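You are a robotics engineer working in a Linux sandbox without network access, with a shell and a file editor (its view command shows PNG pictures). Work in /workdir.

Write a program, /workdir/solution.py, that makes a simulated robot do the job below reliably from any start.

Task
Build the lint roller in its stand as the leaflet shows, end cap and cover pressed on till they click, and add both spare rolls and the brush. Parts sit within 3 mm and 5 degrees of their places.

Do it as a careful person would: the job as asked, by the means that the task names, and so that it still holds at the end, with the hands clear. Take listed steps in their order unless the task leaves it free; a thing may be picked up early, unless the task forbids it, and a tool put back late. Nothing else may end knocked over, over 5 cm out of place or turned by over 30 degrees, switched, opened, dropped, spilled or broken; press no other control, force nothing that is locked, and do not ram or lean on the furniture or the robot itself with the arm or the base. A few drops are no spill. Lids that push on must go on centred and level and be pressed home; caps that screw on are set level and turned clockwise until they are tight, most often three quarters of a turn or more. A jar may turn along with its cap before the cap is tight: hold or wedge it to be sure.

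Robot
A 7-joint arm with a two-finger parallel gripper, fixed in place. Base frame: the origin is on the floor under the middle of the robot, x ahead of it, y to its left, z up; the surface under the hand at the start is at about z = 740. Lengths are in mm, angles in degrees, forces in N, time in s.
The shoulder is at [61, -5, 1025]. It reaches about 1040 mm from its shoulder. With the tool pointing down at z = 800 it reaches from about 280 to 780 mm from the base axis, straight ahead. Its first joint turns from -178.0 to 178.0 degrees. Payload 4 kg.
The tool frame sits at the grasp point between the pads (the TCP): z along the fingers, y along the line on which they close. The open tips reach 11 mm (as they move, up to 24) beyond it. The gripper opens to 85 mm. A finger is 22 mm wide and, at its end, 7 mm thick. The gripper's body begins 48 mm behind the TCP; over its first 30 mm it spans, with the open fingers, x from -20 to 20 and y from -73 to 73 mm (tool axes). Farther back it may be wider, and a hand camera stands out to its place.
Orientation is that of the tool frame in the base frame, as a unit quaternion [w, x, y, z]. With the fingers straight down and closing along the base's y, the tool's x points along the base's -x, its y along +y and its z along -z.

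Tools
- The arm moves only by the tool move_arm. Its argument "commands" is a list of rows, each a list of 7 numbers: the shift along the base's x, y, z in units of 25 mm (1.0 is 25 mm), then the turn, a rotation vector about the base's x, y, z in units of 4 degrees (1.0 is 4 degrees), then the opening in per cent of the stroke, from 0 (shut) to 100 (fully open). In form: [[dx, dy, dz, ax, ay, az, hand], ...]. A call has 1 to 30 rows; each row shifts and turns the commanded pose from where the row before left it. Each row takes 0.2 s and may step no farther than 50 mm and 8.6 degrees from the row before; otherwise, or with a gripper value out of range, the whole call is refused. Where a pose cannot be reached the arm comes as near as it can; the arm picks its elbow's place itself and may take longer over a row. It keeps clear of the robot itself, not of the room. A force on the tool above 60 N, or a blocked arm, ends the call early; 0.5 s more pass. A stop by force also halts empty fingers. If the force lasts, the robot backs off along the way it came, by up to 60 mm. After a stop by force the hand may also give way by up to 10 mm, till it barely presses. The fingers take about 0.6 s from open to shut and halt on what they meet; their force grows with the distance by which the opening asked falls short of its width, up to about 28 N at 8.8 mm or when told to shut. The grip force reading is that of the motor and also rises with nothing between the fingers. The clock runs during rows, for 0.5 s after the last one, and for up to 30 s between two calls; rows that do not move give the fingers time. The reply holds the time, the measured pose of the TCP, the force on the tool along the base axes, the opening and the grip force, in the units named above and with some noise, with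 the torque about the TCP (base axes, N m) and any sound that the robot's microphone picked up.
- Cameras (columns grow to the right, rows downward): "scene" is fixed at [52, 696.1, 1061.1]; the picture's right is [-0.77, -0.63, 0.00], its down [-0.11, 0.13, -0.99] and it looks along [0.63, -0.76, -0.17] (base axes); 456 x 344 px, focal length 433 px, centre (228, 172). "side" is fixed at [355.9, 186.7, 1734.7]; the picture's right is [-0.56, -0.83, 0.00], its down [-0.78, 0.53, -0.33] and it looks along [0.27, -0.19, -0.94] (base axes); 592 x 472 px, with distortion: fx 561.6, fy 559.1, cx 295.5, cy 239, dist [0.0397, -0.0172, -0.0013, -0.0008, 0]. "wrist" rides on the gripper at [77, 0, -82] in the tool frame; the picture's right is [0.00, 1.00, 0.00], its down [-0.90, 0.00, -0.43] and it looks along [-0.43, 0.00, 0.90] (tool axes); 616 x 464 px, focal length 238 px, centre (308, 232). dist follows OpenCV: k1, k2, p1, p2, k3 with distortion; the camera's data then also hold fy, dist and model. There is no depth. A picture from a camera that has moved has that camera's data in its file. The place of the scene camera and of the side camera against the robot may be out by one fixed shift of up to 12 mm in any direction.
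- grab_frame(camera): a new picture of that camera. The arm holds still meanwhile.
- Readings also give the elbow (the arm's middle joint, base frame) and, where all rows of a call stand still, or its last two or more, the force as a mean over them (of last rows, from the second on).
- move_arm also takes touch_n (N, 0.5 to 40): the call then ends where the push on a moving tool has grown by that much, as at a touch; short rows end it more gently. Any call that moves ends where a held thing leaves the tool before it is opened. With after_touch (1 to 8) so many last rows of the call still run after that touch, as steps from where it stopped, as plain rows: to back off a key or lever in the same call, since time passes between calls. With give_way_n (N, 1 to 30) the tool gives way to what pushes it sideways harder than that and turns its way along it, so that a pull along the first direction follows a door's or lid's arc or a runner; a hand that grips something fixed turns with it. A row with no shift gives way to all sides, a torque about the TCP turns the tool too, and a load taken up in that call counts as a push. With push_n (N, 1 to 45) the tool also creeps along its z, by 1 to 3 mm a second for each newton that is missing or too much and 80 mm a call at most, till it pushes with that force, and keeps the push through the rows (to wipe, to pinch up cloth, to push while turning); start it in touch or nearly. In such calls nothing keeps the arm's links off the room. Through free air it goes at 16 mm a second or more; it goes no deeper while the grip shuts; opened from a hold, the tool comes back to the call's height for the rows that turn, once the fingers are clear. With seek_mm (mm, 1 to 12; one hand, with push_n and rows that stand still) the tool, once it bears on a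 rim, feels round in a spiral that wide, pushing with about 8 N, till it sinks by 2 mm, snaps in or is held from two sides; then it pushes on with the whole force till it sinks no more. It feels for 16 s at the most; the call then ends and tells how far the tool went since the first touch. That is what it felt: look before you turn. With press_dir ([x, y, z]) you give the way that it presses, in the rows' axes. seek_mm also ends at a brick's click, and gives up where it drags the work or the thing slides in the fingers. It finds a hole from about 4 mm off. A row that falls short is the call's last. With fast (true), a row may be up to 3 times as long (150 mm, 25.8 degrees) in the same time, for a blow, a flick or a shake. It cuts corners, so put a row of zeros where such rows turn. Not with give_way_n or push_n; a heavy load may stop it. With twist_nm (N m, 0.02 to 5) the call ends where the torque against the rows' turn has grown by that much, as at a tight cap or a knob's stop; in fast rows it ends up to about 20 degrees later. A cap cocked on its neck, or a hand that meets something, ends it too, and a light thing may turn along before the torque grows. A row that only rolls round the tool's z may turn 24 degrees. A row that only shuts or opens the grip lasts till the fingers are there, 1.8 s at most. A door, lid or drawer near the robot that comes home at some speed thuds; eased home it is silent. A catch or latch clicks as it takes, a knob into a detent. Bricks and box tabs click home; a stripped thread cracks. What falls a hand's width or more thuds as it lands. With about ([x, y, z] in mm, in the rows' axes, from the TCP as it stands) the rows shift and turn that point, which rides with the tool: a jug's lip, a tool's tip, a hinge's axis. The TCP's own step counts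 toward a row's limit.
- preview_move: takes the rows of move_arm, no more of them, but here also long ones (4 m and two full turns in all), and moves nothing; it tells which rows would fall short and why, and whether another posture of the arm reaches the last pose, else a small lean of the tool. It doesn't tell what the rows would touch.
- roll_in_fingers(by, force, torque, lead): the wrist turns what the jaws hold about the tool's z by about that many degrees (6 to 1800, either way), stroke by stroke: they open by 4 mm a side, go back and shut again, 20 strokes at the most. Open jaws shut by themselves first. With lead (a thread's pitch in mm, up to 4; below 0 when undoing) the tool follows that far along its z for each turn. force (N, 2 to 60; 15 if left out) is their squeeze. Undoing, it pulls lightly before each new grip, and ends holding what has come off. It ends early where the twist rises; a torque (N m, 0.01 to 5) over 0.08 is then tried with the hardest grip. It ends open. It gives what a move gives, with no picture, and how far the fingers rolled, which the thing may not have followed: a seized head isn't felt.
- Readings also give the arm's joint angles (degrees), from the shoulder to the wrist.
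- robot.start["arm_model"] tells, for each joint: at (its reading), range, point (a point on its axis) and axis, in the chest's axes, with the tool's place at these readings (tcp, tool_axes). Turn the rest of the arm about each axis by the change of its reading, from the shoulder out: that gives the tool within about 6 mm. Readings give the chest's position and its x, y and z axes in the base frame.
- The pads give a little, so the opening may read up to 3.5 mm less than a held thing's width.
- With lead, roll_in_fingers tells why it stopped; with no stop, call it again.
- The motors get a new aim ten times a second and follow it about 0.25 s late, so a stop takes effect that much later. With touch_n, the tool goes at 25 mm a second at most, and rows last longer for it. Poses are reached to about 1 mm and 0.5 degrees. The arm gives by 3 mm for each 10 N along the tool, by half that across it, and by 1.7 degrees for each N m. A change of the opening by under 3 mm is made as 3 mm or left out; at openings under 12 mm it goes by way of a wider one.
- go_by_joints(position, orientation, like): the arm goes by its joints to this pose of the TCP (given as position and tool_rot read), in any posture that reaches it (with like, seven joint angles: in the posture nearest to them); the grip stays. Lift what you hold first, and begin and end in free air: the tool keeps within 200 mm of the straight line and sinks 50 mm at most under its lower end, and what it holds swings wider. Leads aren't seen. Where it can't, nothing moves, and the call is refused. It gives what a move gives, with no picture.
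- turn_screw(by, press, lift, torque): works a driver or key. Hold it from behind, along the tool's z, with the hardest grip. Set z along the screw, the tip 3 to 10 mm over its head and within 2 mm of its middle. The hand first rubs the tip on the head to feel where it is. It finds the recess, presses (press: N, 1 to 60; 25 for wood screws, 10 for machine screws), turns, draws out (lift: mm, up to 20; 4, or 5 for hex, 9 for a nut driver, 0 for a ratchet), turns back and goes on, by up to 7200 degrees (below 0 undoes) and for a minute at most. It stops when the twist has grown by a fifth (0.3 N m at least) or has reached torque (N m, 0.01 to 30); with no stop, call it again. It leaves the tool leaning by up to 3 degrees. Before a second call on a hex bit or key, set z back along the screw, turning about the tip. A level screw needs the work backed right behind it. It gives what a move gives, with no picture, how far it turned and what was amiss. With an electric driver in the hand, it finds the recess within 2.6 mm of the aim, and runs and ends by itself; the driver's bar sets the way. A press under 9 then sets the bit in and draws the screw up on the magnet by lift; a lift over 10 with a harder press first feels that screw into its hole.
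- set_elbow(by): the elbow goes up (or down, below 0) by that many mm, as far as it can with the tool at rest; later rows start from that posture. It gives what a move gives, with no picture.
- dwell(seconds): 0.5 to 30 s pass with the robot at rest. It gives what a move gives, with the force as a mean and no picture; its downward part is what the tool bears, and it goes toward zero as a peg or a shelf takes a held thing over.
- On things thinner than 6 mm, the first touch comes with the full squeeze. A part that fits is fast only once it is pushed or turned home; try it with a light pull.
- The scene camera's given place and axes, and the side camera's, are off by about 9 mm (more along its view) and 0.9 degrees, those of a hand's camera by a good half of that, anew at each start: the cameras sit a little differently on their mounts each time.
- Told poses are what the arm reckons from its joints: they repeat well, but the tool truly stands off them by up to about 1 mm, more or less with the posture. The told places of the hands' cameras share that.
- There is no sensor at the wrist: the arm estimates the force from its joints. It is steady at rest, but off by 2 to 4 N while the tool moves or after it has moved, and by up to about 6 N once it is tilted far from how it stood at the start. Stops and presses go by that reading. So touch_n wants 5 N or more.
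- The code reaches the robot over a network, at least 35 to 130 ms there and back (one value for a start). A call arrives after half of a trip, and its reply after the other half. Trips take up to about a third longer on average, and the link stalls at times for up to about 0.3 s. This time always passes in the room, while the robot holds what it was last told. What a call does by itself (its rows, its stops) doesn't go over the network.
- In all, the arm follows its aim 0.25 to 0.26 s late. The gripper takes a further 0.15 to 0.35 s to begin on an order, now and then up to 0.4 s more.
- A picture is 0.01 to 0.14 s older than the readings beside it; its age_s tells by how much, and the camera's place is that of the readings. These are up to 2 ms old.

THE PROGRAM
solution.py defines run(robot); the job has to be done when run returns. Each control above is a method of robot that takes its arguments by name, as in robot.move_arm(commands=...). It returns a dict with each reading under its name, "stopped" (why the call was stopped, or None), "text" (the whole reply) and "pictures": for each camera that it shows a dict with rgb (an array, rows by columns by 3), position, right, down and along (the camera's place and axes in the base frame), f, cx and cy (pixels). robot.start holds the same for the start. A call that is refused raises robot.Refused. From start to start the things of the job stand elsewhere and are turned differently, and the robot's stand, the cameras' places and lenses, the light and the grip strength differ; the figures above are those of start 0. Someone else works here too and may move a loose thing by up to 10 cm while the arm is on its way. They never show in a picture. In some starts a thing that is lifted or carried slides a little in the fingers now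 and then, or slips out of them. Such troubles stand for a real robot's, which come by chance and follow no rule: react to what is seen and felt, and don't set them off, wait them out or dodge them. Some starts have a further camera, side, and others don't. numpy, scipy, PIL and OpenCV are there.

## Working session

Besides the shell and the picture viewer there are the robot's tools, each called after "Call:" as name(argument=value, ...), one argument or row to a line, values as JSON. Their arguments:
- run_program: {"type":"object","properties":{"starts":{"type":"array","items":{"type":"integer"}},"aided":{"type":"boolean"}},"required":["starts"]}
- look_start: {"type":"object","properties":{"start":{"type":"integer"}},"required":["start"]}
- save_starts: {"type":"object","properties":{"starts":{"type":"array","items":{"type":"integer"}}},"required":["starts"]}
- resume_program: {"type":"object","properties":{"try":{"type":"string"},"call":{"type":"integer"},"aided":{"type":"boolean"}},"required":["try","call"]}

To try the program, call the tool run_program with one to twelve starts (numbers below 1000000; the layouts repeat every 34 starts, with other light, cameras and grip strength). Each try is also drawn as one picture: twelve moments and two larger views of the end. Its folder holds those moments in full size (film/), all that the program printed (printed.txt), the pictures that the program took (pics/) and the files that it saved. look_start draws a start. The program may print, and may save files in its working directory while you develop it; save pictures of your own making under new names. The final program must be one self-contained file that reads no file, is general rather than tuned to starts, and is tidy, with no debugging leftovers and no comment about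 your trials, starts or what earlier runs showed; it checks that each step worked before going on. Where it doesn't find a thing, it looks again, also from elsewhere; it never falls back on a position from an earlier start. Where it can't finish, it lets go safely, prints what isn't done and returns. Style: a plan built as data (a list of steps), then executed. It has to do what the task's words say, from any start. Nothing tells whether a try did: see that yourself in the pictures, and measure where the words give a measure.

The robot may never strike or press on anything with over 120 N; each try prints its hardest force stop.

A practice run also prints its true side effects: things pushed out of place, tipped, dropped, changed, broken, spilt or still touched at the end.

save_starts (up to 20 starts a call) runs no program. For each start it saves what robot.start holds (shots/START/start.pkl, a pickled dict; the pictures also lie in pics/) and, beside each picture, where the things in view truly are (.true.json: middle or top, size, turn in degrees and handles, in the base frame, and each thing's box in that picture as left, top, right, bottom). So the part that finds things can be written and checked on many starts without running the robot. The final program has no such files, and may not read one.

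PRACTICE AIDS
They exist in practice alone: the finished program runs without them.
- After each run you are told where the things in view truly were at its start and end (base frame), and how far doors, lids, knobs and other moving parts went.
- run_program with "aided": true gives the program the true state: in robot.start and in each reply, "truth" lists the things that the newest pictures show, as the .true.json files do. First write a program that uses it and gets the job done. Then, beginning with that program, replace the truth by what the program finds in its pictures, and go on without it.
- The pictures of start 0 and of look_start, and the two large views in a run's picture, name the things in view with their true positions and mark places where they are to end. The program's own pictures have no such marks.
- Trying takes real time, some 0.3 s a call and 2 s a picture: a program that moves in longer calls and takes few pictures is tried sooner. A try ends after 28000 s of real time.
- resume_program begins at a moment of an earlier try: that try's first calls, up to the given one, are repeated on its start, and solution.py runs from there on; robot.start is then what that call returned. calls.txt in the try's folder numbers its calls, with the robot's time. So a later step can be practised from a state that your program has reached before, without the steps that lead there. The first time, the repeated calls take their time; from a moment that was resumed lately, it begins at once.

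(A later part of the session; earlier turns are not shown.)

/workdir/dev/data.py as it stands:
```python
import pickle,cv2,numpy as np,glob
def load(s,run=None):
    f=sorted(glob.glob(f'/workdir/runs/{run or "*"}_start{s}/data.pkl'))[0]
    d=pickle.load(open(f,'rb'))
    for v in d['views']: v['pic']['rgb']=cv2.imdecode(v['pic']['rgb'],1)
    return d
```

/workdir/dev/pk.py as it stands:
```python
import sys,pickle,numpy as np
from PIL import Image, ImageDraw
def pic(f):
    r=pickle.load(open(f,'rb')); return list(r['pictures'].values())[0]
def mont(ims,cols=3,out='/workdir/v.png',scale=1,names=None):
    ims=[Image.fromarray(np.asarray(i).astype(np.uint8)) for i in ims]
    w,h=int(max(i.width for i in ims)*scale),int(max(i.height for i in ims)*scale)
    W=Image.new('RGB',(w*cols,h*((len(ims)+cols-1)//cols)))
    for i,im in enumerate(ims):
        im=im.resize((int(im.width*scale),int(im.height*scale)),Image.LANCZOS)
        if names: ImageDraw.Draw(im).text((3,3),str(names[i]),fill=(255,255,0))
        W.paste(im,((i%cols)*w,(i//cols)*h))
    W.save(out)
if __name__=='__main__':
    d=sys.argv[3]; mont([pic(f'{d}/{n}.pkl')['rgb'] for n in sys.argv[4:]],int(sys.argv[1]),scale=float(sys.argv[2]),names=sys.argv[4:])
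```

```bash
cd /workdir; ls . src dev; wc -l src/*.py; cat src/a_geometry.py
```

```text
.:
dev
m_scene0.png
m_scene1.png
m_scene2.png
m_side0.png
m_side1.png
m_side2.png
m_wrist0.png
m_wrist1.png
m_wrist2.png
pics
runs
shots
solution.py
src
start0
summ.py
summ.txt
summ2.py
v.png
v1.png

dev:
D.pkl
D2.pkl
ba.py
ba0.pkl
ba1.pkl
ba10.pkl
ba11.pkl
ba2.pkl
ba3.pkl
ba4.pkl
ba5.pkl
ba6.pkl
ba7.pkl
ba8.pkl
ba9.pkl
base.py
build.py
cls.py
col.py
data.py
dims.py
dims2.py
e1.py
e2.py
exp0.py
kin.py
lib.py
mont.py
pads.py
pk.py
t.py
vis0.py

src:
a_geometry.py
b_pictures.py
c_arm.py
d_seeing.py
  266 src/a_geometry.py
  186 src/b_pictures.py
   40 src/c_arm.py
  178 src/d_seeing.py
  670 total
import copy
from collections import namedtuple
from dataclasses import dataclass, field

import cv2
import numpy as np
from scipy import ndimage
from scipy.spatial.transform import Rotation

TABLE = 740.0
UP = np.array([0.0, 0.0, 1.0])
inv = np.linalg.inv


class Trouble(Exception):
    """A step went wrong in a way that a fresh look and another attempt may mend."""


# ---------------------------------------------------------------- poses

def pose(p=(0, 0, 0), R=np.eye(3)):
    T = np.eye(4)
    T[:3, :3], T[:3, 3] = R, p
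    return T


def shift(x=0.0, y=0.0, z=0.0):
    return pose((x, y, z))


def turn(axis, degrees):
    return pose(R=Rotation.from_euler(axis, degrees, degrees=True).as_matrix())


def twist(v):
    return pose(v[:3], Rotation.from_rotvec(v[3:], degrees=True).as_matrix())


def apply(T, points):
    return np.asarray(points, float) @ T[:3, :3].T + T[:3, 3]


def moved(T, by):
    """The pose (or poses) T, shifted along the base axes."""
    T = np.array(T)
    T[..., :3, 3] += by
    return T


def rotation_between(A, B):
    """Rotation vector, in degrees and base axes, that turns pose A into pose B."""
    return Rotation.from_matrix(B[:3, :3] @ A[:3, :3].T).as_rotvec(degrees=True)


def unit(v):
    return v / (np.linalg.norm(v, axis=-1, keepdims=True) + 1e-12)


def ramp(x, low, high):
    return np.clip((x - low) / (high - low), 0, 1)


def lean_of(T):
    """Angle between a pose's z axis and the vertical."""
    return np.degrees(np.arccos(np.clip(T[2, 2], -1, 1)))


# ---------------------------------------------------------------- shapes
# A shape is a list of prisms: rounded rectangles about (x, 0), drawn up from z0 to z1.

Prism = namedtuple('Prism', 'x half z0 z1 bore')


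def tube(radius, z0, z1, bore=None, x=0.0):
    return Prism(x, (radius,) * 3, z0, z1, bore and (bore,) * 3)


def block(half, z0, z1, bore=None, x=0.0):
    return Prism(x, half, z0, z1, bore)


def flat_distance(x, y, half):
    hx, hy, corner = half
    a, b = np.abs(x) - hx + corner, np.abs(y) - hy + corner
    return np.hypot(np.maximum(a, 0), np.maximum(b, 0)) + np.minimum(np.maximum(a, b), 0) - corner


def distance_to(shape, points):
    """Signed distance from points to the shape, with its bores taken as filled."""
    best = np.inf
    for s in shape:
        a = flat_distance(points[..., 0] - s.x, points[..., 1], s.half)
        b = np.maximum(s.z0 - points[..., 2], points[..., 2] - s.z1)
        best = np.minimum(best, np.hypot(np.maximum(a, 0), np.maximum(b, 0)) + np.minimum(np.maximum(a, b), 0))
    return best


def outline(half, spacing=3.0):
    """Points round a rounded rectangle, and the outward normals there."""
    hx, hy, corner = half
    count = 4 * int(corner * np.pi / 2 / spacing + 1.5) if corner > 1 else 0
    angle = (np.arange(count) + 0.5) * 2 * np.pi / max(count, 1)
    normals = [np.c_[np.cos(angle), np.sin(angle)]]
    points = [np.sign(normals[0]) * [hx - corner, hy - corner] + corner * normals[0]]
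    for axis, (along, across) in enumerate([(hx - corner, hy), (hy - corner, hx)]):
        count = min(int(2 * along / spacing), 30)
        for side in (1, -1):
            edge = np.c_[(2 * np.arange(count) + 1 - count) / max(count, 1) * along, np.full(count, side * across)]
            points.append(np.roll(edge, axis, 1))
            normals.append(np.roll(np.tile([0.0, side], (count, 1)), axis, 1))
    return np.vstack(points), np.vstack(normals)


def contour(shape, eye):
    """Points and tangents on all the rims of a shape and on its flanks as seen from eye."""
    points, tangents = [], []
    for s in shape:
        for half in filter(None, (s.half, s.bore)):
            P, N = outline(half)
            for z in (s.z0, s.z1):
                points.append(np.c_[P + [s.x, 0], np.full(len(P), z)])
                tangents.append(np.c_[-N[:, 1], N[:, 0], np.zeros(len(P))])
        hx, hy, corner = s.half
        e = eye[:2] - [s.x, 0]
        if flat_distance(*e, s.half) < 1:
            continue
        centres = np.array([[1, 1], [1, -1], [-1, 1], [-1, -1]]) * [hx - corner, hy - corner]
        bearing = np.arctan2(*(e - centres).T[::-1])
        spread = np.arccos(corner / np.linalg.norm(e - centres, axis=1))
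        count = int((s.z1 - s.z0) / 3) + 1
        z = s.z0 + (s.z1 - s.z0) * (np.arange(count) + 0.5) / count
        for side in (1, -1):
            touch = centres + corner * np.c_[np.cos(bearing + side * spread), np.sin(bearing + side * spread)]
            ray = touch - e
            flank = touch[np.argmin(side * np.arctan2(e[1] * ray[:, 0] - e[0] * ray[:, 1], -ray @ e))]
            points.append(np.c_[np.tile(flank + [s.x, 0], (count, 1)), z])
            tangents.append(np.tile(UP, (count, 1)))
    return np.vstack(points), np.vstack(tangents)


def blocked(shape, points, eye):
    """Which of the lines of sight from eye to the points pass through the shape."""
    ray = eye - points
    rise = np.where(np.abs(ray[:, 2]) < 1e-6, 1e-6, ray[:, 2])
    run = np.maximum((ray[:, :2] ** 2).sum(1), 1e-6)
    hit = np.zeros(len(points), bool)
    for s in shape:
        low, high = (s.z0 + 0.15 - points[:, 2]) / rise, (s.z1 - 0.15 - points[:, 2]) / rise
        nearest = (([s.x, 0] - points[:, :2]) * ray[:, :2]).sum(1) / run
        span = np.hypot(*s.half[:2]) / np.sqrt(run)
        t0 = np.maximum(np.maximum(np.minimum(low, high), nearest - span), 0)
        t1 = np.minimum(np.minimum(np.maximum(low, high), nearest + span), 1)
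        k = np.flatnonzero(t1 > t0)
        t = t0[k, None] + (t1 - t0)[k, None] * np.linspace(0, 1, 12)
        x, y = points[k, :1] + t * ray[k, :1] - s.x, points[k, 1:2] + t * ray[k, 1:2]
        inside = flat_distance(x, y, s.half) < -0.15
        if s.bore:
            inside &= flat_distance(x, y, s.bore) > 0.15
        hit[k] |= inside.any(1)
    return hit


def skin(shape, spacing, offset=0.0):
    """Points spread over the side walls of a shape, or so far outside them."""
    points = []
    for s in shape:
        rim = outline(np.maximum(np.add(s.half, offset), 0.1), spacing)[0] + [s.x, 0]
        rise = max(offset, (s.z0 - s.z1) / 2)
        for z in np.linspace(s.z0 - rise, s.z1 + rise, int((s.z1 - s.z0) / spacing) + 2):
            points.append(np.c_[rim, np.full(len(rim), z)])
    return np.vstack(points)


# ---------------------------------------------------------------- the kit
# Every part has its origin in the middle of its lower end, and z up, as it stands when built in.

SHAPES = {
    'leaflet': [block((210, 1, 0.5), 0, 327)],
    'stand': [block((135, 42, 20.5), 0, 12), tube(20, 12, 44.5, 12.2, x=-95), tube(15, 12, 51, x=-22),
              tube(15, 12, 51, x=43), block((14.7, 27.7, 0.5), 12, 37.5, (10.5, 22.5, 0.3), x=104.3)],
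    'handle': [tube(11.2, 0.3, 73.3), tube(27.8, 73.3, 77.7), tube(5.9, 77.7, 169)],
    'roll': [tube(22.9, 0.3, 79.3, 15.5)],
    'spool': [tube(15, 0.3, 81.3, 6.2)],
    'brush': [block((10, 22, 3), 0, 59.3), block((7.2, 10.8, 4), 59.3, 108.5)],
    'cap': [tube(18.8, 0.3, 15.4)],
    'cover': [tube(27.3, 0, 105.6)],
}
COLOURS = dict(leaflet='pale', stand='pale', handle='teal', roll='cream', spool='pale', brush='dark', cap='teal',
               cover='clear')
ROUND = {'handle', 'roll', 'spool', 'cap', 'cover'}
# The ways in which each thing can rest on the bench, as turns from upright.
RESTS = {
    'leaflet': [('x', 36)], 'stand': [('y', 0)], 'handle': [('y', 0), ('y', 77), ('y', 103.5)],
    'roll': [('y', 0), ('y', 90)], 'spool': [('y', 0), ('y', 90)], 'brush': [('y', 0), ('y', 90), ('x', 90)],
    'cap': [('y', 0), ('y', 90)], 'cover': [('y', 90), ('y', 0)],
}


@dataclass(eq=False)
class Thing:
    kind: str
    T: np.ndarray

    @property
    def shape(self):
        return SHAPES[self.kind]

    @property
    def length(self):
        return max(s.z1 for s in self.shape)

    @property
    def middle(self):
        return apply(self.T, UP * self.length / 2)

    def skin(self, spacing, offset=0.0):
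        return apply(self.T, skin(self.shape, spacing, offset))

    def distance(self, points):
        return distance_to(self.shape, apply(inv(self.T), points))

    def overlaps(self, other):
        return min(other.distance(self.skin(12, -4)).min(), self.distance(other.skin(12, -4)).min()) < 0


def at_rest(kind, rest, yaw=0.0, spot=(0, 0, 0)):
    """A thing that rests on a surface, with its middle over the spot."""
    thing = Thing(kind, turn('z', yaw) @ turn(*rest))
    thing.T = moved(thing.T, spot - np.r_[thing.middle[:2], thing.skin(6)[:, 2].min() - thing.shape[0].z0])
    return thing


# ---------------------------------------------------------------- the hand

STROKE = 85.0


def finger_tip(opening):
    """How far the finger tips reach beyond the TCP."""
    return np.sqrt(57.5 ** 2 - (opening / 2 - 5.7) ** 2) - 33.0


def finger_balls(opening):
    """Balls (x, y, z, radius in tool axes) round the pads and round the links behind them."""
    tip, inner = finger_tip(opening), opening / 2
    knuckle = np.array([inner + 7.5, tip - 44.5])
    heel = knuckle + [18, -6.5]
    crank = np.array([55.2, -63.5]) + np.array([6.9, -23.8]) * opening / STROKE
    pads = [(x, inner + 3.8, tip - 3.8 - 7.5 * k, 3.8) for x in (-7.3, 0, 7.3) for k in range(5)]
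    links = [(x, inner + 9.5, tip - z, 5) for x in (-3, 3) for z in (12, 20, 28)]
    for t in np.linspace(0, 1, 6):
        links += [(x, *(knuckle + t * ([13.2, -77.5] - knuckle)), 6.5) for x in (-13, 0, 13)]
        links += [(x, *(heel + t * (crank - heel)), 7.5) for x in (-7, 7)]
    links += [(x, *(knuckle + heel) / 2, 7) for x in (-7, 7)]
    return [np.vstack([balls, np.array(balls) * [1, -1, 1, 1]]) for balls in (pads, links)]


PALM_BALLS = np.array([(x, y, -64, 14) for x in (-6, 6) for y in (-14, 0, 14)]
                      + [(0, y, -88, 22) for y in (-28, 0, 28)], float)
WRIST_BALLS = np.array([(0, 0, -z, 40) for z in (120, 145, 170, 195)] + [(0, 0, -z, 48) for z in (225, 255, 285, 315)]
                       + [(-40, y, z, 15) for y in (-6, 6) for z in (-95, -118)]
                       + [(82, 0, -100, 26), (55, 0, -115, 15)] + [(58, y, -150, 28) for y in (-22, 0, 22)], float)


def hand_balls(opening):
    return np.vstack([*finger_balls(opening), PALM_BALLS, WRIST_BALLS])
```

```bash
cd /workdir; cat src/b_pictures.py src/c_arm.py
```

```text
# ---------------------------------------------------------------- pictures

class Lens:
    """The hand camera's mount: where it is said to sit on the tool, and how far off that is."""

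    def __init__(self):
        self.pairs = []
        self.mount, self.bias, self.error = np.eye(4), np.zeros(3), np.eye(4)

    def note(self, tool, picture):
        """Learns the told mount, and the fixed shift of told camera places against the arm's readings."""
        self.pairs.append((tool, told_pose(picture)))
        A = np.vstack([np.c_[T[:3, :3], np.eye(3)] for T, _ in self.pairs] + [np.c_[np.zeros((3, 3)), 0.1 * np.eye(3)]])
        b = np.concatenate([C[:3, 3] - T[:3, 3] for T, C in self.pairs] + [np.zeros(3)])
        x = np.linalg.lstsq(A, b, rcond=None)[0]
        turned = Rotation.from_matrix([T[:3, :3].T @ C[:3, :3] for T, C in self.pairs]).mean()
        self.mount, self.bias = pose(x[:3], turned.as_matrix()), x[3:]


def told_pose(picture):
    axes = np.stack([picture['right'], picture['down'], picture['along']], 1)
    return pose(picture['position'], Rotation.from_matrix(axes).as_matrix())


class View:
    """One picture of the hand camera."""

    def __init__(self, picture, lens, opening):
        self.lens, self.opening, self.told = lens, opening, told_pose(picture)
        self.focal = np.array([picture['f'], picture.get('fy', picture['f'])])
        self.centre = np.array([picture['cx'], picture['cy']]) - 0.5
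        self.rgb = np.asarray(picture['rgb'])
        if 'dist' in picture:
            K = np.array([[self.focal[0], 0, self.centre[0]], [0, self.focal[1], self.centre[1]], [0, 0, 1]])
            self.rgb = cv2.undistort(self.rgb, K, np.asarray(picture['dist'], float))
        logs = np.log(self.rgb.astype(np.float32) + 15)
        grey = logs.mean(2, keepdims=True)
        self.contrast = cv2.GaussianBlur(grey + 1.5 * (logs - grey), (0, 0), 0.6)
        red, green, blue = cv2.split(np.log(cv2.GaussianBlur(self.rgb.astype(np.float32), (0, 0), 1.0) + 6))
        self.tones, self.colours = np.dstack([red - green, blue - green, green]), None
        self.mask_hand()

    @property
    def T(self):
        return moved(self.told, -self.lens.bias) @ self.lens.error

    @property
    def tool(self):
        return moved(self.told, -self.lens.bias) @ inv(self.lens.mount)

    @property
    def eye(self):
        return self.T[:3, 3]

    def project(self, points):
        local = apply(inv(self.T), points)
        return local[..., :2] / np.maximum(local[..., 2:], 1) * self.focal + self.centre

    def mask_hand(self):
        """Marks the pixels that show the room, not the hand."""
        self.room = np.zeros(self.rgb.shape[:2], np.uint8)
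        self.room[4:-4, 4:-4] = 1
        pads, links = finger_balls(self.opening)
        cube = np.array([(x, y, z) for x in (-1, 1) for y in (-1, 1) for z in (-1, 1)])
        body = np.vstack([links, PALM_BALLS, WRIST_BALLS[:1]])
        groups = [pads[pads[:, 1] * side > 0] for side in (1, -1)] + [ball[None] for ball in body]
        for balls in groups:
            corners = (balls[:, None, :3] + cube * (balls[:, None, 3:] + 1)).reshape(-1, 3)
            pixels = np.clip(self.project(apply(self.tool, corners)), -3000, 3000)
            cv2.fillConvexPoly(self.room, cv2.convexHull(pixels.astype(np.int32)), 0)

    def silhouettes(self, things, offset):
        """Marks the pixels that the things cover, with a margin of offset mm."""
        image = np.zeros_like(self.room)
        for thing in things:
            for prism in thing.shape:
                pixels = self.project(apply(thing.T, skin([prism], 10, offset)))
                cv2.fillConvexPoly(image, cv2.convexHull(np.clip(pixels, -3e4, 3e4).round().astype(np.int32)), 1)
        return image

    def sample(self, image, pixels):
        """Values of an image at pixels (any array of them); zero outside the picture."""
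        if not len(pixels):
            return np.zeros(pixels.shape[:-1] + image.shape[2:])
        grid = np.reshape(pixels, (len(pixels), -1, 2)).astype(np.float32)
        values = cv2.remap(image, grid, None, cv2.INTER_LINEAR)
        return values.reshape(pixels.shape[:-1] + image.shape[2:])

    def shows(self, points):
        return self.sample(self.room, self.project(points)) > 0

    def edge_strength(self, pixels, normals, reach):
        """Contrast across each contour point, every half pixel out to reach on both sides."""
        steps = np.arange(-reach - 1, reach + 1.01, 0.5)
        across = pixels[:, None] + steps[:, None] * normals[:, None]
        along = (normals[:, ::-1] * [1, -1])[:, None]
        profile = sum(self.sample(self.contrast, across + k * along) for k in (-1, 0, 1)) / 3
        return steps[1:-1], np.linalg.norm(profile[:, 2:] - profile[:, :-2], axis=2)

    def nearest_edges(self, pixels, normals, reach):
        """Offset along the normal and strength of the likeliest edge near each contour point."""
        steps, g = self.edge_strength(pixels, normals, reach)
        peaks = (g[:, 1:-1] >= g[:, :-2]) & (g[:, 1:-1] > g[:, 2:])
        at = np.argmax(peaks * np.sqrt(g[:, 1:-1]) * np.exp(-(steps[1:-1] / reach) ** 2), 1)
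        rows = np.arange(len(g))
        a, b, c = (g[rows, at + k] for k in range(3))
        found = peaks[rows, at]
        return (steps[at + 1] + 0.25 * (a - c) / np.minimum(a - 2 * b + c, -1e-9)) * found, b * found

    def trace(self, points, tangents):
        """Pixels and picture normals of contour points."""
        pixels = self.project(points)
        along = unit(self.project(points + 0.1 * tangents) - pixels)
        return pixels, along[:, ::-1] * [1, -1]

    def in_sight(self, points, things):
        """Which points neither the hand nor any of the opaque things hides."""
        seen = self.shows(points)
        for thing in things:
            if thing.kind != 'cover' and seen.any():
                local = inv(thing.T)
                seen[seen] = ~blocked(thing.shape, apply(local, points[seen]), apply(local, self.eye))
        return seen

    def contour_of(self, thing, others=()):
        """The points and tangents of a thing's contour that this picture can show."""
        P, tangents = contour(thing.shape, apply(inv(thing.T), self.eye))
        points = apply(thing.T, P)
        seen = self.in_sight(points, [thing, *(t for t in others if t is not thing)])
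        return points[seen], tangents[seen] @ thing.T[:3, :3].T

    def misfit(self, points, tangents, reach):
        """For contour points: pixels to the edge, weights, and pixels gained per mm of shift."""
        pixels, normals = self.trace(points, tangents)
        offset, strength = self.nearest_edges(pixels, normals, reach)
        local = apply(inv(self.T), points)
        gain = normals * self.focal / local[:, 2:]
        gain = np.c_[gain, -(gain * local[:, :2]).sum(1) / local[:, 2]]
        return offset, np.clip((strength - 0.015) / 0.06, 0, 1), gain @ self.T[:3, :3].T


class Palette:
    """Sorts pixels by how their colour differs from the green of the bench in this light."""

    def __init__(self, views):
        tones = np.vstack([view.tones[view.room > 0][::7] for view in views])
        tones = tones[(tones[:, 2] > 3.3) & (np.abs(tones[:, 1] + 0.25) < 0.3)]
        counts, edges = np.histogram(tones[:, 0], 100, (-0.45, 0.3))
        counts = ndimage.gaussian_filter1d(counts.astype(float), 1.5)
        greenest = np.argmax((counts == ndimage.maximum_filter1d(counts, 9)) & (counts > 0.08 * counts.max()))
        bench = tones[np.abs(tones[:, 0] - edges[greenest] - 0.004) < 0.04]
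        self.green = np.median(bench, 0)
        bands = np.array_split((bench - self.green)[np.argsort(bench[:, 2])], 12)
        self.tints = np.array([(np.median(b[:, 2]), np.median(b[:, 1] - 1.5 * b[:, 0])) for b in bands]).T

    def paint(self, view):
        """Gives the view a picture for each colour, with values from 0 to 1."""
        red, blue, light = cv2.split(view.tones - self.green)
        greenish = ramp(red - 0.4 * np.maximum(blue, 0), 0.07, 0.04) * ramp(red, -0.2, -0.14) * ramp(light, -1.9, -1.6)
        tint = blue - 1.5 * red - np.interp(light, *self.tints).astype(np.float32)
        view.colours = {
            'bench': greenish * ramp(np.abs(blue + 0.04), 0.3, 0.25),
            'clear': greenish * ramp(tint, 0.01, 0.09) * ramp(blue, 0.35, 0.3),
            'teal': ramp(red, -0.12, -0.25) * ramp(blue, 0.45, 0.3),
            'cream': ramp(red, 0.1, 0.16) * ramp(red, 0.42, 0.34) * ramp(blue, -0.04, -0.12) * ramp(blue, -0.9, -0.7),
            'pale': (1 - greenish) * ramp(red, 0.0, 0.04) * ramp(red, 0.32, 0.26) * ramp(blue, -0.16, -0.08)
            * ramp(light, -1.1, -0.7),
            'dark': ramp(red, 0.04, 0.08) * ramp(blue, -0.3, -0.2)
            * np.maximum(ramp(light, -0.2, -0.7), ramp(red, 0.3, 0.42)),
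        }


def twist_gain(gain, points, pivot):
    """Pixels gained per mm of shift and per degree of turn about pivot."""
    return np.c_[gain, np.radians(np.cross(points - pivot, gain))]


def robust_step(J, offset, weight, scale, stiffness, pull):
    """Least squares step that heeds outliers little; stiffness draws the step toward pull."""
    step = np.zeros(J.shape[1])
    for _ in range(6):
        w = weight / (1 + ((offset - J @ step) / scale) ** 2)
        step = np.linalg.solve((J.T * w) @ J + np.diag(stiffness), (J.T * w) @ offset + stiffness * pull)
    return step


# ---------------------------------------------------------------- the arm

class Chain:
    """The arm's kinematics, for many postures at once."""

    def __init__(self, start):
        model = start['arm_model']
        chest = pose(start['chest position'], np.transpose(start['chest axes']))
        self.at, self.limits = np.array(model['at'], float), np.array(model['range'], float) + [4, -4]
        self.points, self.axes = apply(chest, model['point']), unit(model['axis'] @ chest[:3, :3].T)
        self.tool = chest @ pose(model['tcp'], np.transpose(model['tool_axes']))
        self.cross = np.cross(np.eye(3), self.axes[:, None])
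        self.shoulder = self.points[1]

    def forward(self, q):
        """Tool poses, and a point and the axis of each joint."""
        angle = np.radians(q - self.at)[..., None, None]
        turns = np.eye(3) + np.sin(angle) * self.cross + (1 - np.cos(angle)) * (self.cross @ self.cross)
        T = np.tile(np.eye(4), (len(q), 1, 1))
        R, t = T[:, :3, :3], T[:, :3, 3]
        points, axes = np.empty((2, len(q), 7, 3))
        for j in range(7):
            points[:, j], axes[:, j] = R @ self.points[j] + t, R @ self.axes[j]
            R[:] = R @ turns[:, j]
            t[:] = points[:, j] - R @ self.points[j]
        return T @ self.tool, points, axes

    def solve(self, goals, q, rounds=25):
        """Postures near q that reach the goals, and by how many mm they fall short."""
        q = np.array(np.broadcast_to(q, (len(goals), 7)))
        for _ in range(rounds):
            T, points, axes = self.forward(q)
            turned = Rotation.from_matrix(goals[:, :3, :3] @ T[:, :3, :3].transpose(0, 2, 1)).as_rotvec()
            error = np.c_[(goals[:, :3, 3] - T[:, :3, 3]) / 300, turned]
            J = np.concatenate([np.cross(axes, T[:, None, :3, 3] - points) / 300, axes], 2)
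            step = np.degrees(J @ np.linalg.solve(J.transpose(0, 2, 1) @ J + 1e-3 * np.eye(6), error[..., None]))[..., 0]
            q = np.clip(q + step / np.maximum(np.abs(step).max(1, keepdims=True) / 25, 1), *self.limits.T)
        return q, np.linalg.norm(error, axis=1) * 300
```

```bash
cd /workdir; cat src/d_seeing.py; cat dev/lib.py dev/col.py dev/t.py dev/build.py
```

```text
# ---------------------------------------------------------------- finding things

class Space:
    """Cells over a patch of the bench, and what a set of pictures shows at them."""

    STEP = np.array([4.0, 4.0, 8.0])

    def __init__(self, views, low, high, level):
        self.views, self.level, self.known = views, level, {}
        self.origin = np.r_[low, level + 4]
        self.size = np.r_[np.ceil(np.subtract(high, low) / self.STEP[:2]), 34].astype(int)

    def gather(self, images):
        """For each cell: how many pictures show it, and the mean and the least of the images there."""
        count, total = np.zeros((2, *self.size[::-1]), np.uint16)
        least = np.full(self.size[::-1], 255, np.uint8)
        for view, image in zip(self.views, images):
            coded = ((image * 254 + 1) * view.room).astype(np.uint8)
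            camera = np.r_[np.c_[np.diag(view.focal), view.centre], [[0, 0, 1]]] @ inv(view.T)[:3]
            cells = camera @ pose(self.origin, np.diag(self.STEP))
            for k in range(self.size[2]):
                layer = cv2.warpPerspective(coded, np.c_[cells[:, :2], cells[:, 3] + k * cells[:, 2]],
                                            tuple(self.size[:2]), flags=cv2.WARP_INVERSE_MAP | cv2.INTER_NEAREST)
                count[k] += layer > 0
                total[k] += layer
                np.minimum(least[k], layer - np.uint8(1), out=least[k])
        return count, (total - count) / np.maximum(count * np.float32(254), 508), least * (count > 0) / np.float32(254)

    def colour(self, name):
        if name not in self.known:
            self.known[name] = self.gather([view.colours[name] for view in self.views])[1:]
        return self.known[name]

    def index(self, points):
        """Flat cell offsets of points that are given from a spot on the bench."""
        cells = np.maximum(np.round((points - [0, 0, 4]) / self.STEP), [-1e9, -1e9, 0]).astype(int)
        return cells @ [1, self.size[0], self.size[0] * self.size[1]]

    def on_bench(self):
        """The cells of the bottom layer that lie within the outline of the green bench."""
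        green = cv2.morphologyEx((self.colour('bench')[0][0] > 0.4).astype(np.uint8), cv2.MORPH_OPEN, np.ones((5, 5)))
        inside = np.zeros_like(green)
        if green.any():
            cv2.fillConvexPoly(inside, cv2.convexHull(cv2.findNonZero(green)), 1)
        return inside > 0

    def search(self, kind):
        """Likely things of a kind, with scores: its colour fills them in all pictures, and ends at their skin."""
        mean, least = self.colour(COLOURS[kind])
        shape, allowed = SHAPES[kind], self.on_bench()
        spacing = {'leaflet': 30, 'stand': 16}.get(kind, 11)
        inner, outer = skin(shape, spacing, -2.5), skin(shape, spacing, 6.5)
        outer = outer[distance_to(shape, outer) > 6]
        if kind == 'leaflet':
            inner = np.array([(x, 0, z) for x in np.linspace(-200, 200, 9) for z in (10, 60, 130)])
            outer = np.array([(x, 10, 8) for x in range(-200, 201, 20)]
                             + [(x, 0, z) for x in (-222, 222) for z in range(10, 200, 20)])
        if spacing > 11:
            allowed[::2], allowed[:, ::2] = False, False
        best, choice, options = np.zeros(allowed.size), np.zeros(allowed.size, int), []
        for rest in RESTS[kind]:
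            base = at_rest(kind, rest).T
            step = 360 if kind in ROUND and not rest[1] else {'leaflet': 3, 'stand': 5}.get(kind, 12)
            core = self.index(apply(base, UP * (6 if kind == 'stand' else Thing(kind, base).length / 2)) * UP)
            cells = np.flatnonzero(allowed)
            cells = cells[mean.take(cells + core) > (0.15 if kind in ('roll', 'spool') else 0.35)]
            for yaw in range(0, 360, step):
                T = turn('z', yaw) @ base
                around = apply(T, outer)
                score = (mean.take(cells[:, None] + self.index(apply(T, inner)), mode='clip').mean(1)
                         - least.take(cells[:, None] + self.index(around[around[:, 2] > 0]), mode='clip').mean(1))
                better = score > best[cells]
                best[cells[better]], choice[cells[better]] = score[better], len(options)
                options.append(T)
        peaks = np.flatnonzero((best == ndimage.maximum_filter(best.reshape(allowed.shape), 7).ravel()) & (best > 0.2))
        spots = np.c_[peaks % self.size[0], peaks // self.size[0], 0 * peaks] * self.STEP + self.origin - 4 * UP
        found = [(best[c], Thing(kind, moved(options[choice[c]], spot))) for c, spot in zip(peaks, spots)]
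        return sorted(found, key=lambda pair: -pair[0])[:12]


# ---------------------------------------------------------------- measuring things

ON_BENCH = (30, 30, 0.01, 0.01, 0.01, 30)


def edges_of(things, views, others, reach):
    """For each view that shows the things: the view, contour points, and their misfit."""
    for view in views:
        points, tangents = map(np.vstack, zip(*(view.contour_of(thing, [*things, *others]) for thing in things)))
        if len(points) >= 8:
            offset, weight, gain = view.misfit(points, tangents, reach)
            yield view, points, offset, weight * min(1, 30 / len(points)) / 0.4 ** 2, gain


def refine(things, views, others, play=ON_BENCH, frame=None, reaches=(6, 4, 3, 2, 2)):
    """Shifts and turns the things as one until their contours lie on edges; play is how far is likely, in frame."""
    frame = shift(*things[0].middle) if frame is None else frame
    local, total = [inv(frame) @ thing.T for thing in things], np.zeros(6)
    for reach in reaches:
        rows = [(twist_gain(gain, points, frame[:3, 3]) @ np.kron(np.eye(2), frame[:3, :3]), offset, weight)
                for _, points, offset, weight, gain in edges_of(things, views, others, reach)]
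        if rows:
            total += robust_step(*map(np.concatenate, zip(*rows)), max(reach / 5, 0.5), 1 / np.square(play), -total)
        for thing, T in zip(things, local):
            thing.T = frame @ twist(total) @ T


Match = namedtuple('Match', 'seen colour edges')


def match(thing, views, others):
    """How much of a thing the views can show, the share of that in its colour, and the share of its contour on edges."""
    others = [other for other in others if other is not thing]
    points = thing.skin(9 if thing.length < 200 else 30, -2.5)
    values = np.concatenate([view.sample(view.colours[COLOURS[thing.kind]], view.project(points))
                             [view.in_sight(points, others)] for view in views])
    hits = [(np.abs(offset) < 0.9) * weight / (min(1, 30 / len(offset)) / 0.4 ** 2)
            for _, _, offset, weight, _ in edges_of([thing], views, others, 2.5)]
    return Match(len(values) / len(points), values.mean() if len(values) else 0.0,
                 np.concatenate(hits).mean() if hits else 0.0)


def pad_contour():
    """Points and tangents, in tool axes, on the edges of the wide open finger pads."""
    rows = []
    for side in (1, -1):
        inner, outer = side * 42.94, side * 49.43
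        rows += [(x, y, z, 0, 0, 1) for x, y in ((-11.06, inner), (11.06, outer)) for z in np.linspace(-21, 5.4, 14)]
        rows += [(x, inner, 11.77, 1, 0, 0) for x in np.linspace(-5.7, 5.7, 8)]
        rows += [(9.15, y, 10.52, 0, 1, 0) for y in inner + (outer - inner) * np.linspace(0.2, 0.8, 6)]
    return np.hsplit(np.array(rows), 2)


def hand_view(views):
    """A view in which the room is blurred away and the open fingers stay sharp."""
    view = copy.copy(views[0])
    view.contrast = np.median([v.contrast for v in views], 0).astype(np.float32)
    return view


def place_camera(lens, view):
    """Finds roughly where the camera sits on the hand, from where the finger pads appear."""
    points, tangents = pad_contour()
    lens.error = np.eye(4)
    pixels, normals = view.trace(apply(view.tool, points), tangents @ view.tool[:3, :3].T)
    slope = [cv2.Sobel(view.contrast.mean(2), cv2.CV_32F, *order, scale=1 / 8) for order in ((1, 0), (0, 1))]
    slope = cv2.GaussianBlur(np.dstack(slope), (0, 0), 1.0)
    offsets = np.mgrid[-12:12.1:0.8, -12:12.1:0.8, -21:21.1:1.5].reshape(3, -1).T
    local = apply(inv(lens.mount), points) - offsets[:, None]
    across = (view.sample(slope, local[..., :2] / local[..., 2:] * view.focal + view.centre) * normals).sum(2)
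    lens.error = shift(*offsets[np.argmax(np.sqrt(np.abs(across)).sum(1))])


def calibrate(lens, hand, views, things):
    """Fits the camera's mount, the things and the height of the bench together. Gives the change in that height."""
    pads, tangents = pad_contour()
    rise = 0.0
    for reach in (8, 6, 4, 3, 2, 2):
        points = apply(hand.tool, pads)
        offset, weight, gain = hand.misfit(points, tangents @ hand.tool[:3, :3].T, min(reach, 3))
        rows = [(None, hand, points, offset, weight / 0.4 ** 2, gain)]
        rows += [(k, *row) for k, thing in enumerate(things) for row in edges_of([thing], views, things, reach)]
        blocks = []
        for k, view, points, offset, weight, gain in rows:
            J = np.zeros((len(points), 7 + 3 * len(things)))
            J[:, :6] = -twist_gain(gain, points, view.eye) @ np.kron(np.eye(2), view.T[:3, :3])
            if k is not None:
                J[:, [7 + 3 * k, 8 + 3 * k, 6, 9 + 3 * k]] = twist_gain(gain, points, things[k].middle)[:, [0, 1, 2, 5]]
            blocks.append((J, offset, weight))
        stiffness = np.full(7 + 3 * len(things), 0.3)
        step = robust_step(*map(np.concatenate, zip(*blocks)), max(reach / 5, 0.4), stiffness, 0 * stiffness)
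        lens.error = lens.error @ twist(step[:6])
        rise += step[6]
        for thing, (x, y, yaw) in zip(things, step[7:].reshape(-1, 3)):
            thing.T = shift(*thing.middle) @ twist([x, y, step[6], 0, 0, yaw]) @ shift(*-thing.middle) @ thing.T
    return rise
import sys,pickle,time,types; sys.path.insert(0,'/workdir/dev')
import build
exec(compile(build.source(),'sol','exec'))
from data import load
from pk import mont,pic
np.set_printoptions(precision=2,suppress=True,linewidth=170)
NAMES={'roller stand':'stand','roller handle':'handle','spool':'spool','sticky roll':'roll','end cap':'cap','roller cover':'cover','clothes brush':'brush'}
def true_things(truth):
    out=[]
    for t in truth:
        if t['name'] not in NAMES: continue
        k=NAMES[t['name']]; c=t['centre']
        if any(o.kind==k and np.linalg.norm(o.middle-c)<20 for o in out): continue
        if k=='cover': T=shift(c[0],c[1],767.3)@turn('z',t['yaw'])@turn('y',90)@shift(z=-52.8)
        else: T=shift(c[0],c[1],740)@turn('z',t['yaw'])
        out.append(Thing(k,T))
    return out
def tool_pose(st):
    q=st['tool_rot']; return pose(st['position'],Rotation.from_quat([*q[1:],q[0]]).as_matrix())
def views_of(s):
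    d=load(s); st=pickle.load(open(f'/workdir/shots/{s}/start.pkl','rb'))
    lens=Lens(); lens.note(tool_pose(st),st['pictures']['wrist'])
    for v in d['views']: lens.note(tool_pose(v['state']),v['pic'])
    V=[]
    for v in d['views']:
        V.append(View(v['pic'],lens,v['state']['opening'])); V[-1].name=v['name']
    return d,lens,V
def overlay(v,things,z=1,gamma=1,mask=False,col=(255,0,0)):
    im=(255*(v.rgb/255.)**gamma).astype(np.uint8)
    if mask: im[v.room==0]=im[v.room==0]//2+np.array([0,0,90],np.uint8)
    im=cv2.resize(im,None,fx=z,fy=z,interpolation=cv2.INTER_CUBIC)
    for t in things:
        P,_=v.contour_of(t,things)
        for u in (v.project(P)+.5)*z:
            if z>=2: cv2.circle(im,(int(u[0]),int(u[1])),1,col,-1)
            else: im[int(u[1]),int(u[0])]=col
    return im
from lib import *
def silhouette(v,t):
    m=np.zeros(v.room.shape,np.uint8)
    for s in t.shape:
        P=outline(s.half)[0]+[s.x,0]; P=np.vstack([np.c_[P,np.full(len(P),z)] for z in (s.z0,s.z1)])
        cv2.fillConvexPoly(m,cv2.convexHull(np.clip(v.project(apply(t.T,P)),-3000,3000).round().astype(np.int32)),1)
    return m
def setup(s):
    d,lens,V=views_of(s); e,th=pickle.load(open(f'/workdir/dev/ba{s}.pkl','rb')); lens.error=e
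    for v in V: v.mask_hand()
    return d,lens,V,[Thing(*t) for t in th]
if __name__=='__main__':
    cols=dict(table=(0,255,0),stand=(160,160,160),spool=(255,255,255),roll=(255,255,0),handle=(0,200,255),cap=(0,120,200),cover=(255,0,255),brush=(255,0,0))
    ims=[]
    for s in range(12):
        d,lens,V,th=setup(s); S={k:[] for k in cols}
        for v in V[1:10]:
            f=cv2.GaussianBlur(v.rgb.astype(np.float32),(0,0),1); L=np.log(f+6); F=np.dstack([L[...,0]-L[...,1],L[...,2]-L[...,1],L[...,1]])
            ms=[silhouette(v,t) for t in th]; tot=sum(ms)
            for t,m in zip(th,ms): S[t.kind].append(F[(cv2.erode(m*(tot==1).astype(np.uint8),np.ones((5,5)))&v.room)>0])
            ring=cv2.dilate((tot>0).astype(np.uint8),np.ones((25,25)))-cv2.dilate((tot>0).astype(np.uint8),np.ones((7,7)))
            S['table'].append(F[(ring&v.room)>0])
        S={k:np.vstack(x) for k,x in S.items()}; t0=np.median(S['table'],0)
        print(s,t0,{k:(np.median(x,0)-t0).round(2).tolist() for k,x in S.items() if k!='table'})
        im=np.zeros((400,480,3),np.uint8); rng=np.random.default_rng(0)
        for k,x in S.items():
            x=x[rng.integers(len(x),size=2500)]-t0; u=(x[:,0]*200+280).astype(int).clip(0,479); w=(200-x[:,1]*400).astype(int).clip(0,399); im[w,u]=cols[k]
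        ims.append(im)
    mont(ims,4)
from lib import *
for s in map(int,sys.argv[1:]):
    d,lens,V=views_of(s); V=[v for v in V[1:10]]; e,th=pickle.load(open(f'ba{s}.pkl','rb')); th=[Thing(*t) for t in th]
    t0=time.time(); hv=hand_view([v for v in V if v.opening>84]); place_camera(lens,hv); print(s,'cam',lens.error[:3,3],e[:3,3],'%.1f'%(time.time()-t0))
    for v in V: v.mask_hand()
    pal=Palette(V)
    for v in V: pal.paint(v)
    sp=Space(V,(150,-600),(1100,1000),740)
    for k in SHAPES:
        t0=time.time(); f=sp.search(k); out=[]
        for sc,t in f[:5 if k=='roll' else 3]:
            dd=min([np.linalg.norm(o.middle-t.middle) for o in th if o.kind==k]+[999]); out.append('%.2f(%d)'%(sc,dd))
        print('   ',k,*out,'%.1fs'%(time.time()-t0),end=';')
    print()
import glob,sys
def source(upto='z'):
    return ''.join(open(f).read() for f in sorted(glob.glob('/workdir/src/*.py')) if f.split('/')[-1][0]<=upto)
if __name__=='__main__':
    s=source()
    for f in sys.argv[1:]: s+='\n\n'+open(f).read()
    open('/workdir/solution.py','w').write(s); compile(s,'solution.py','exec')
```

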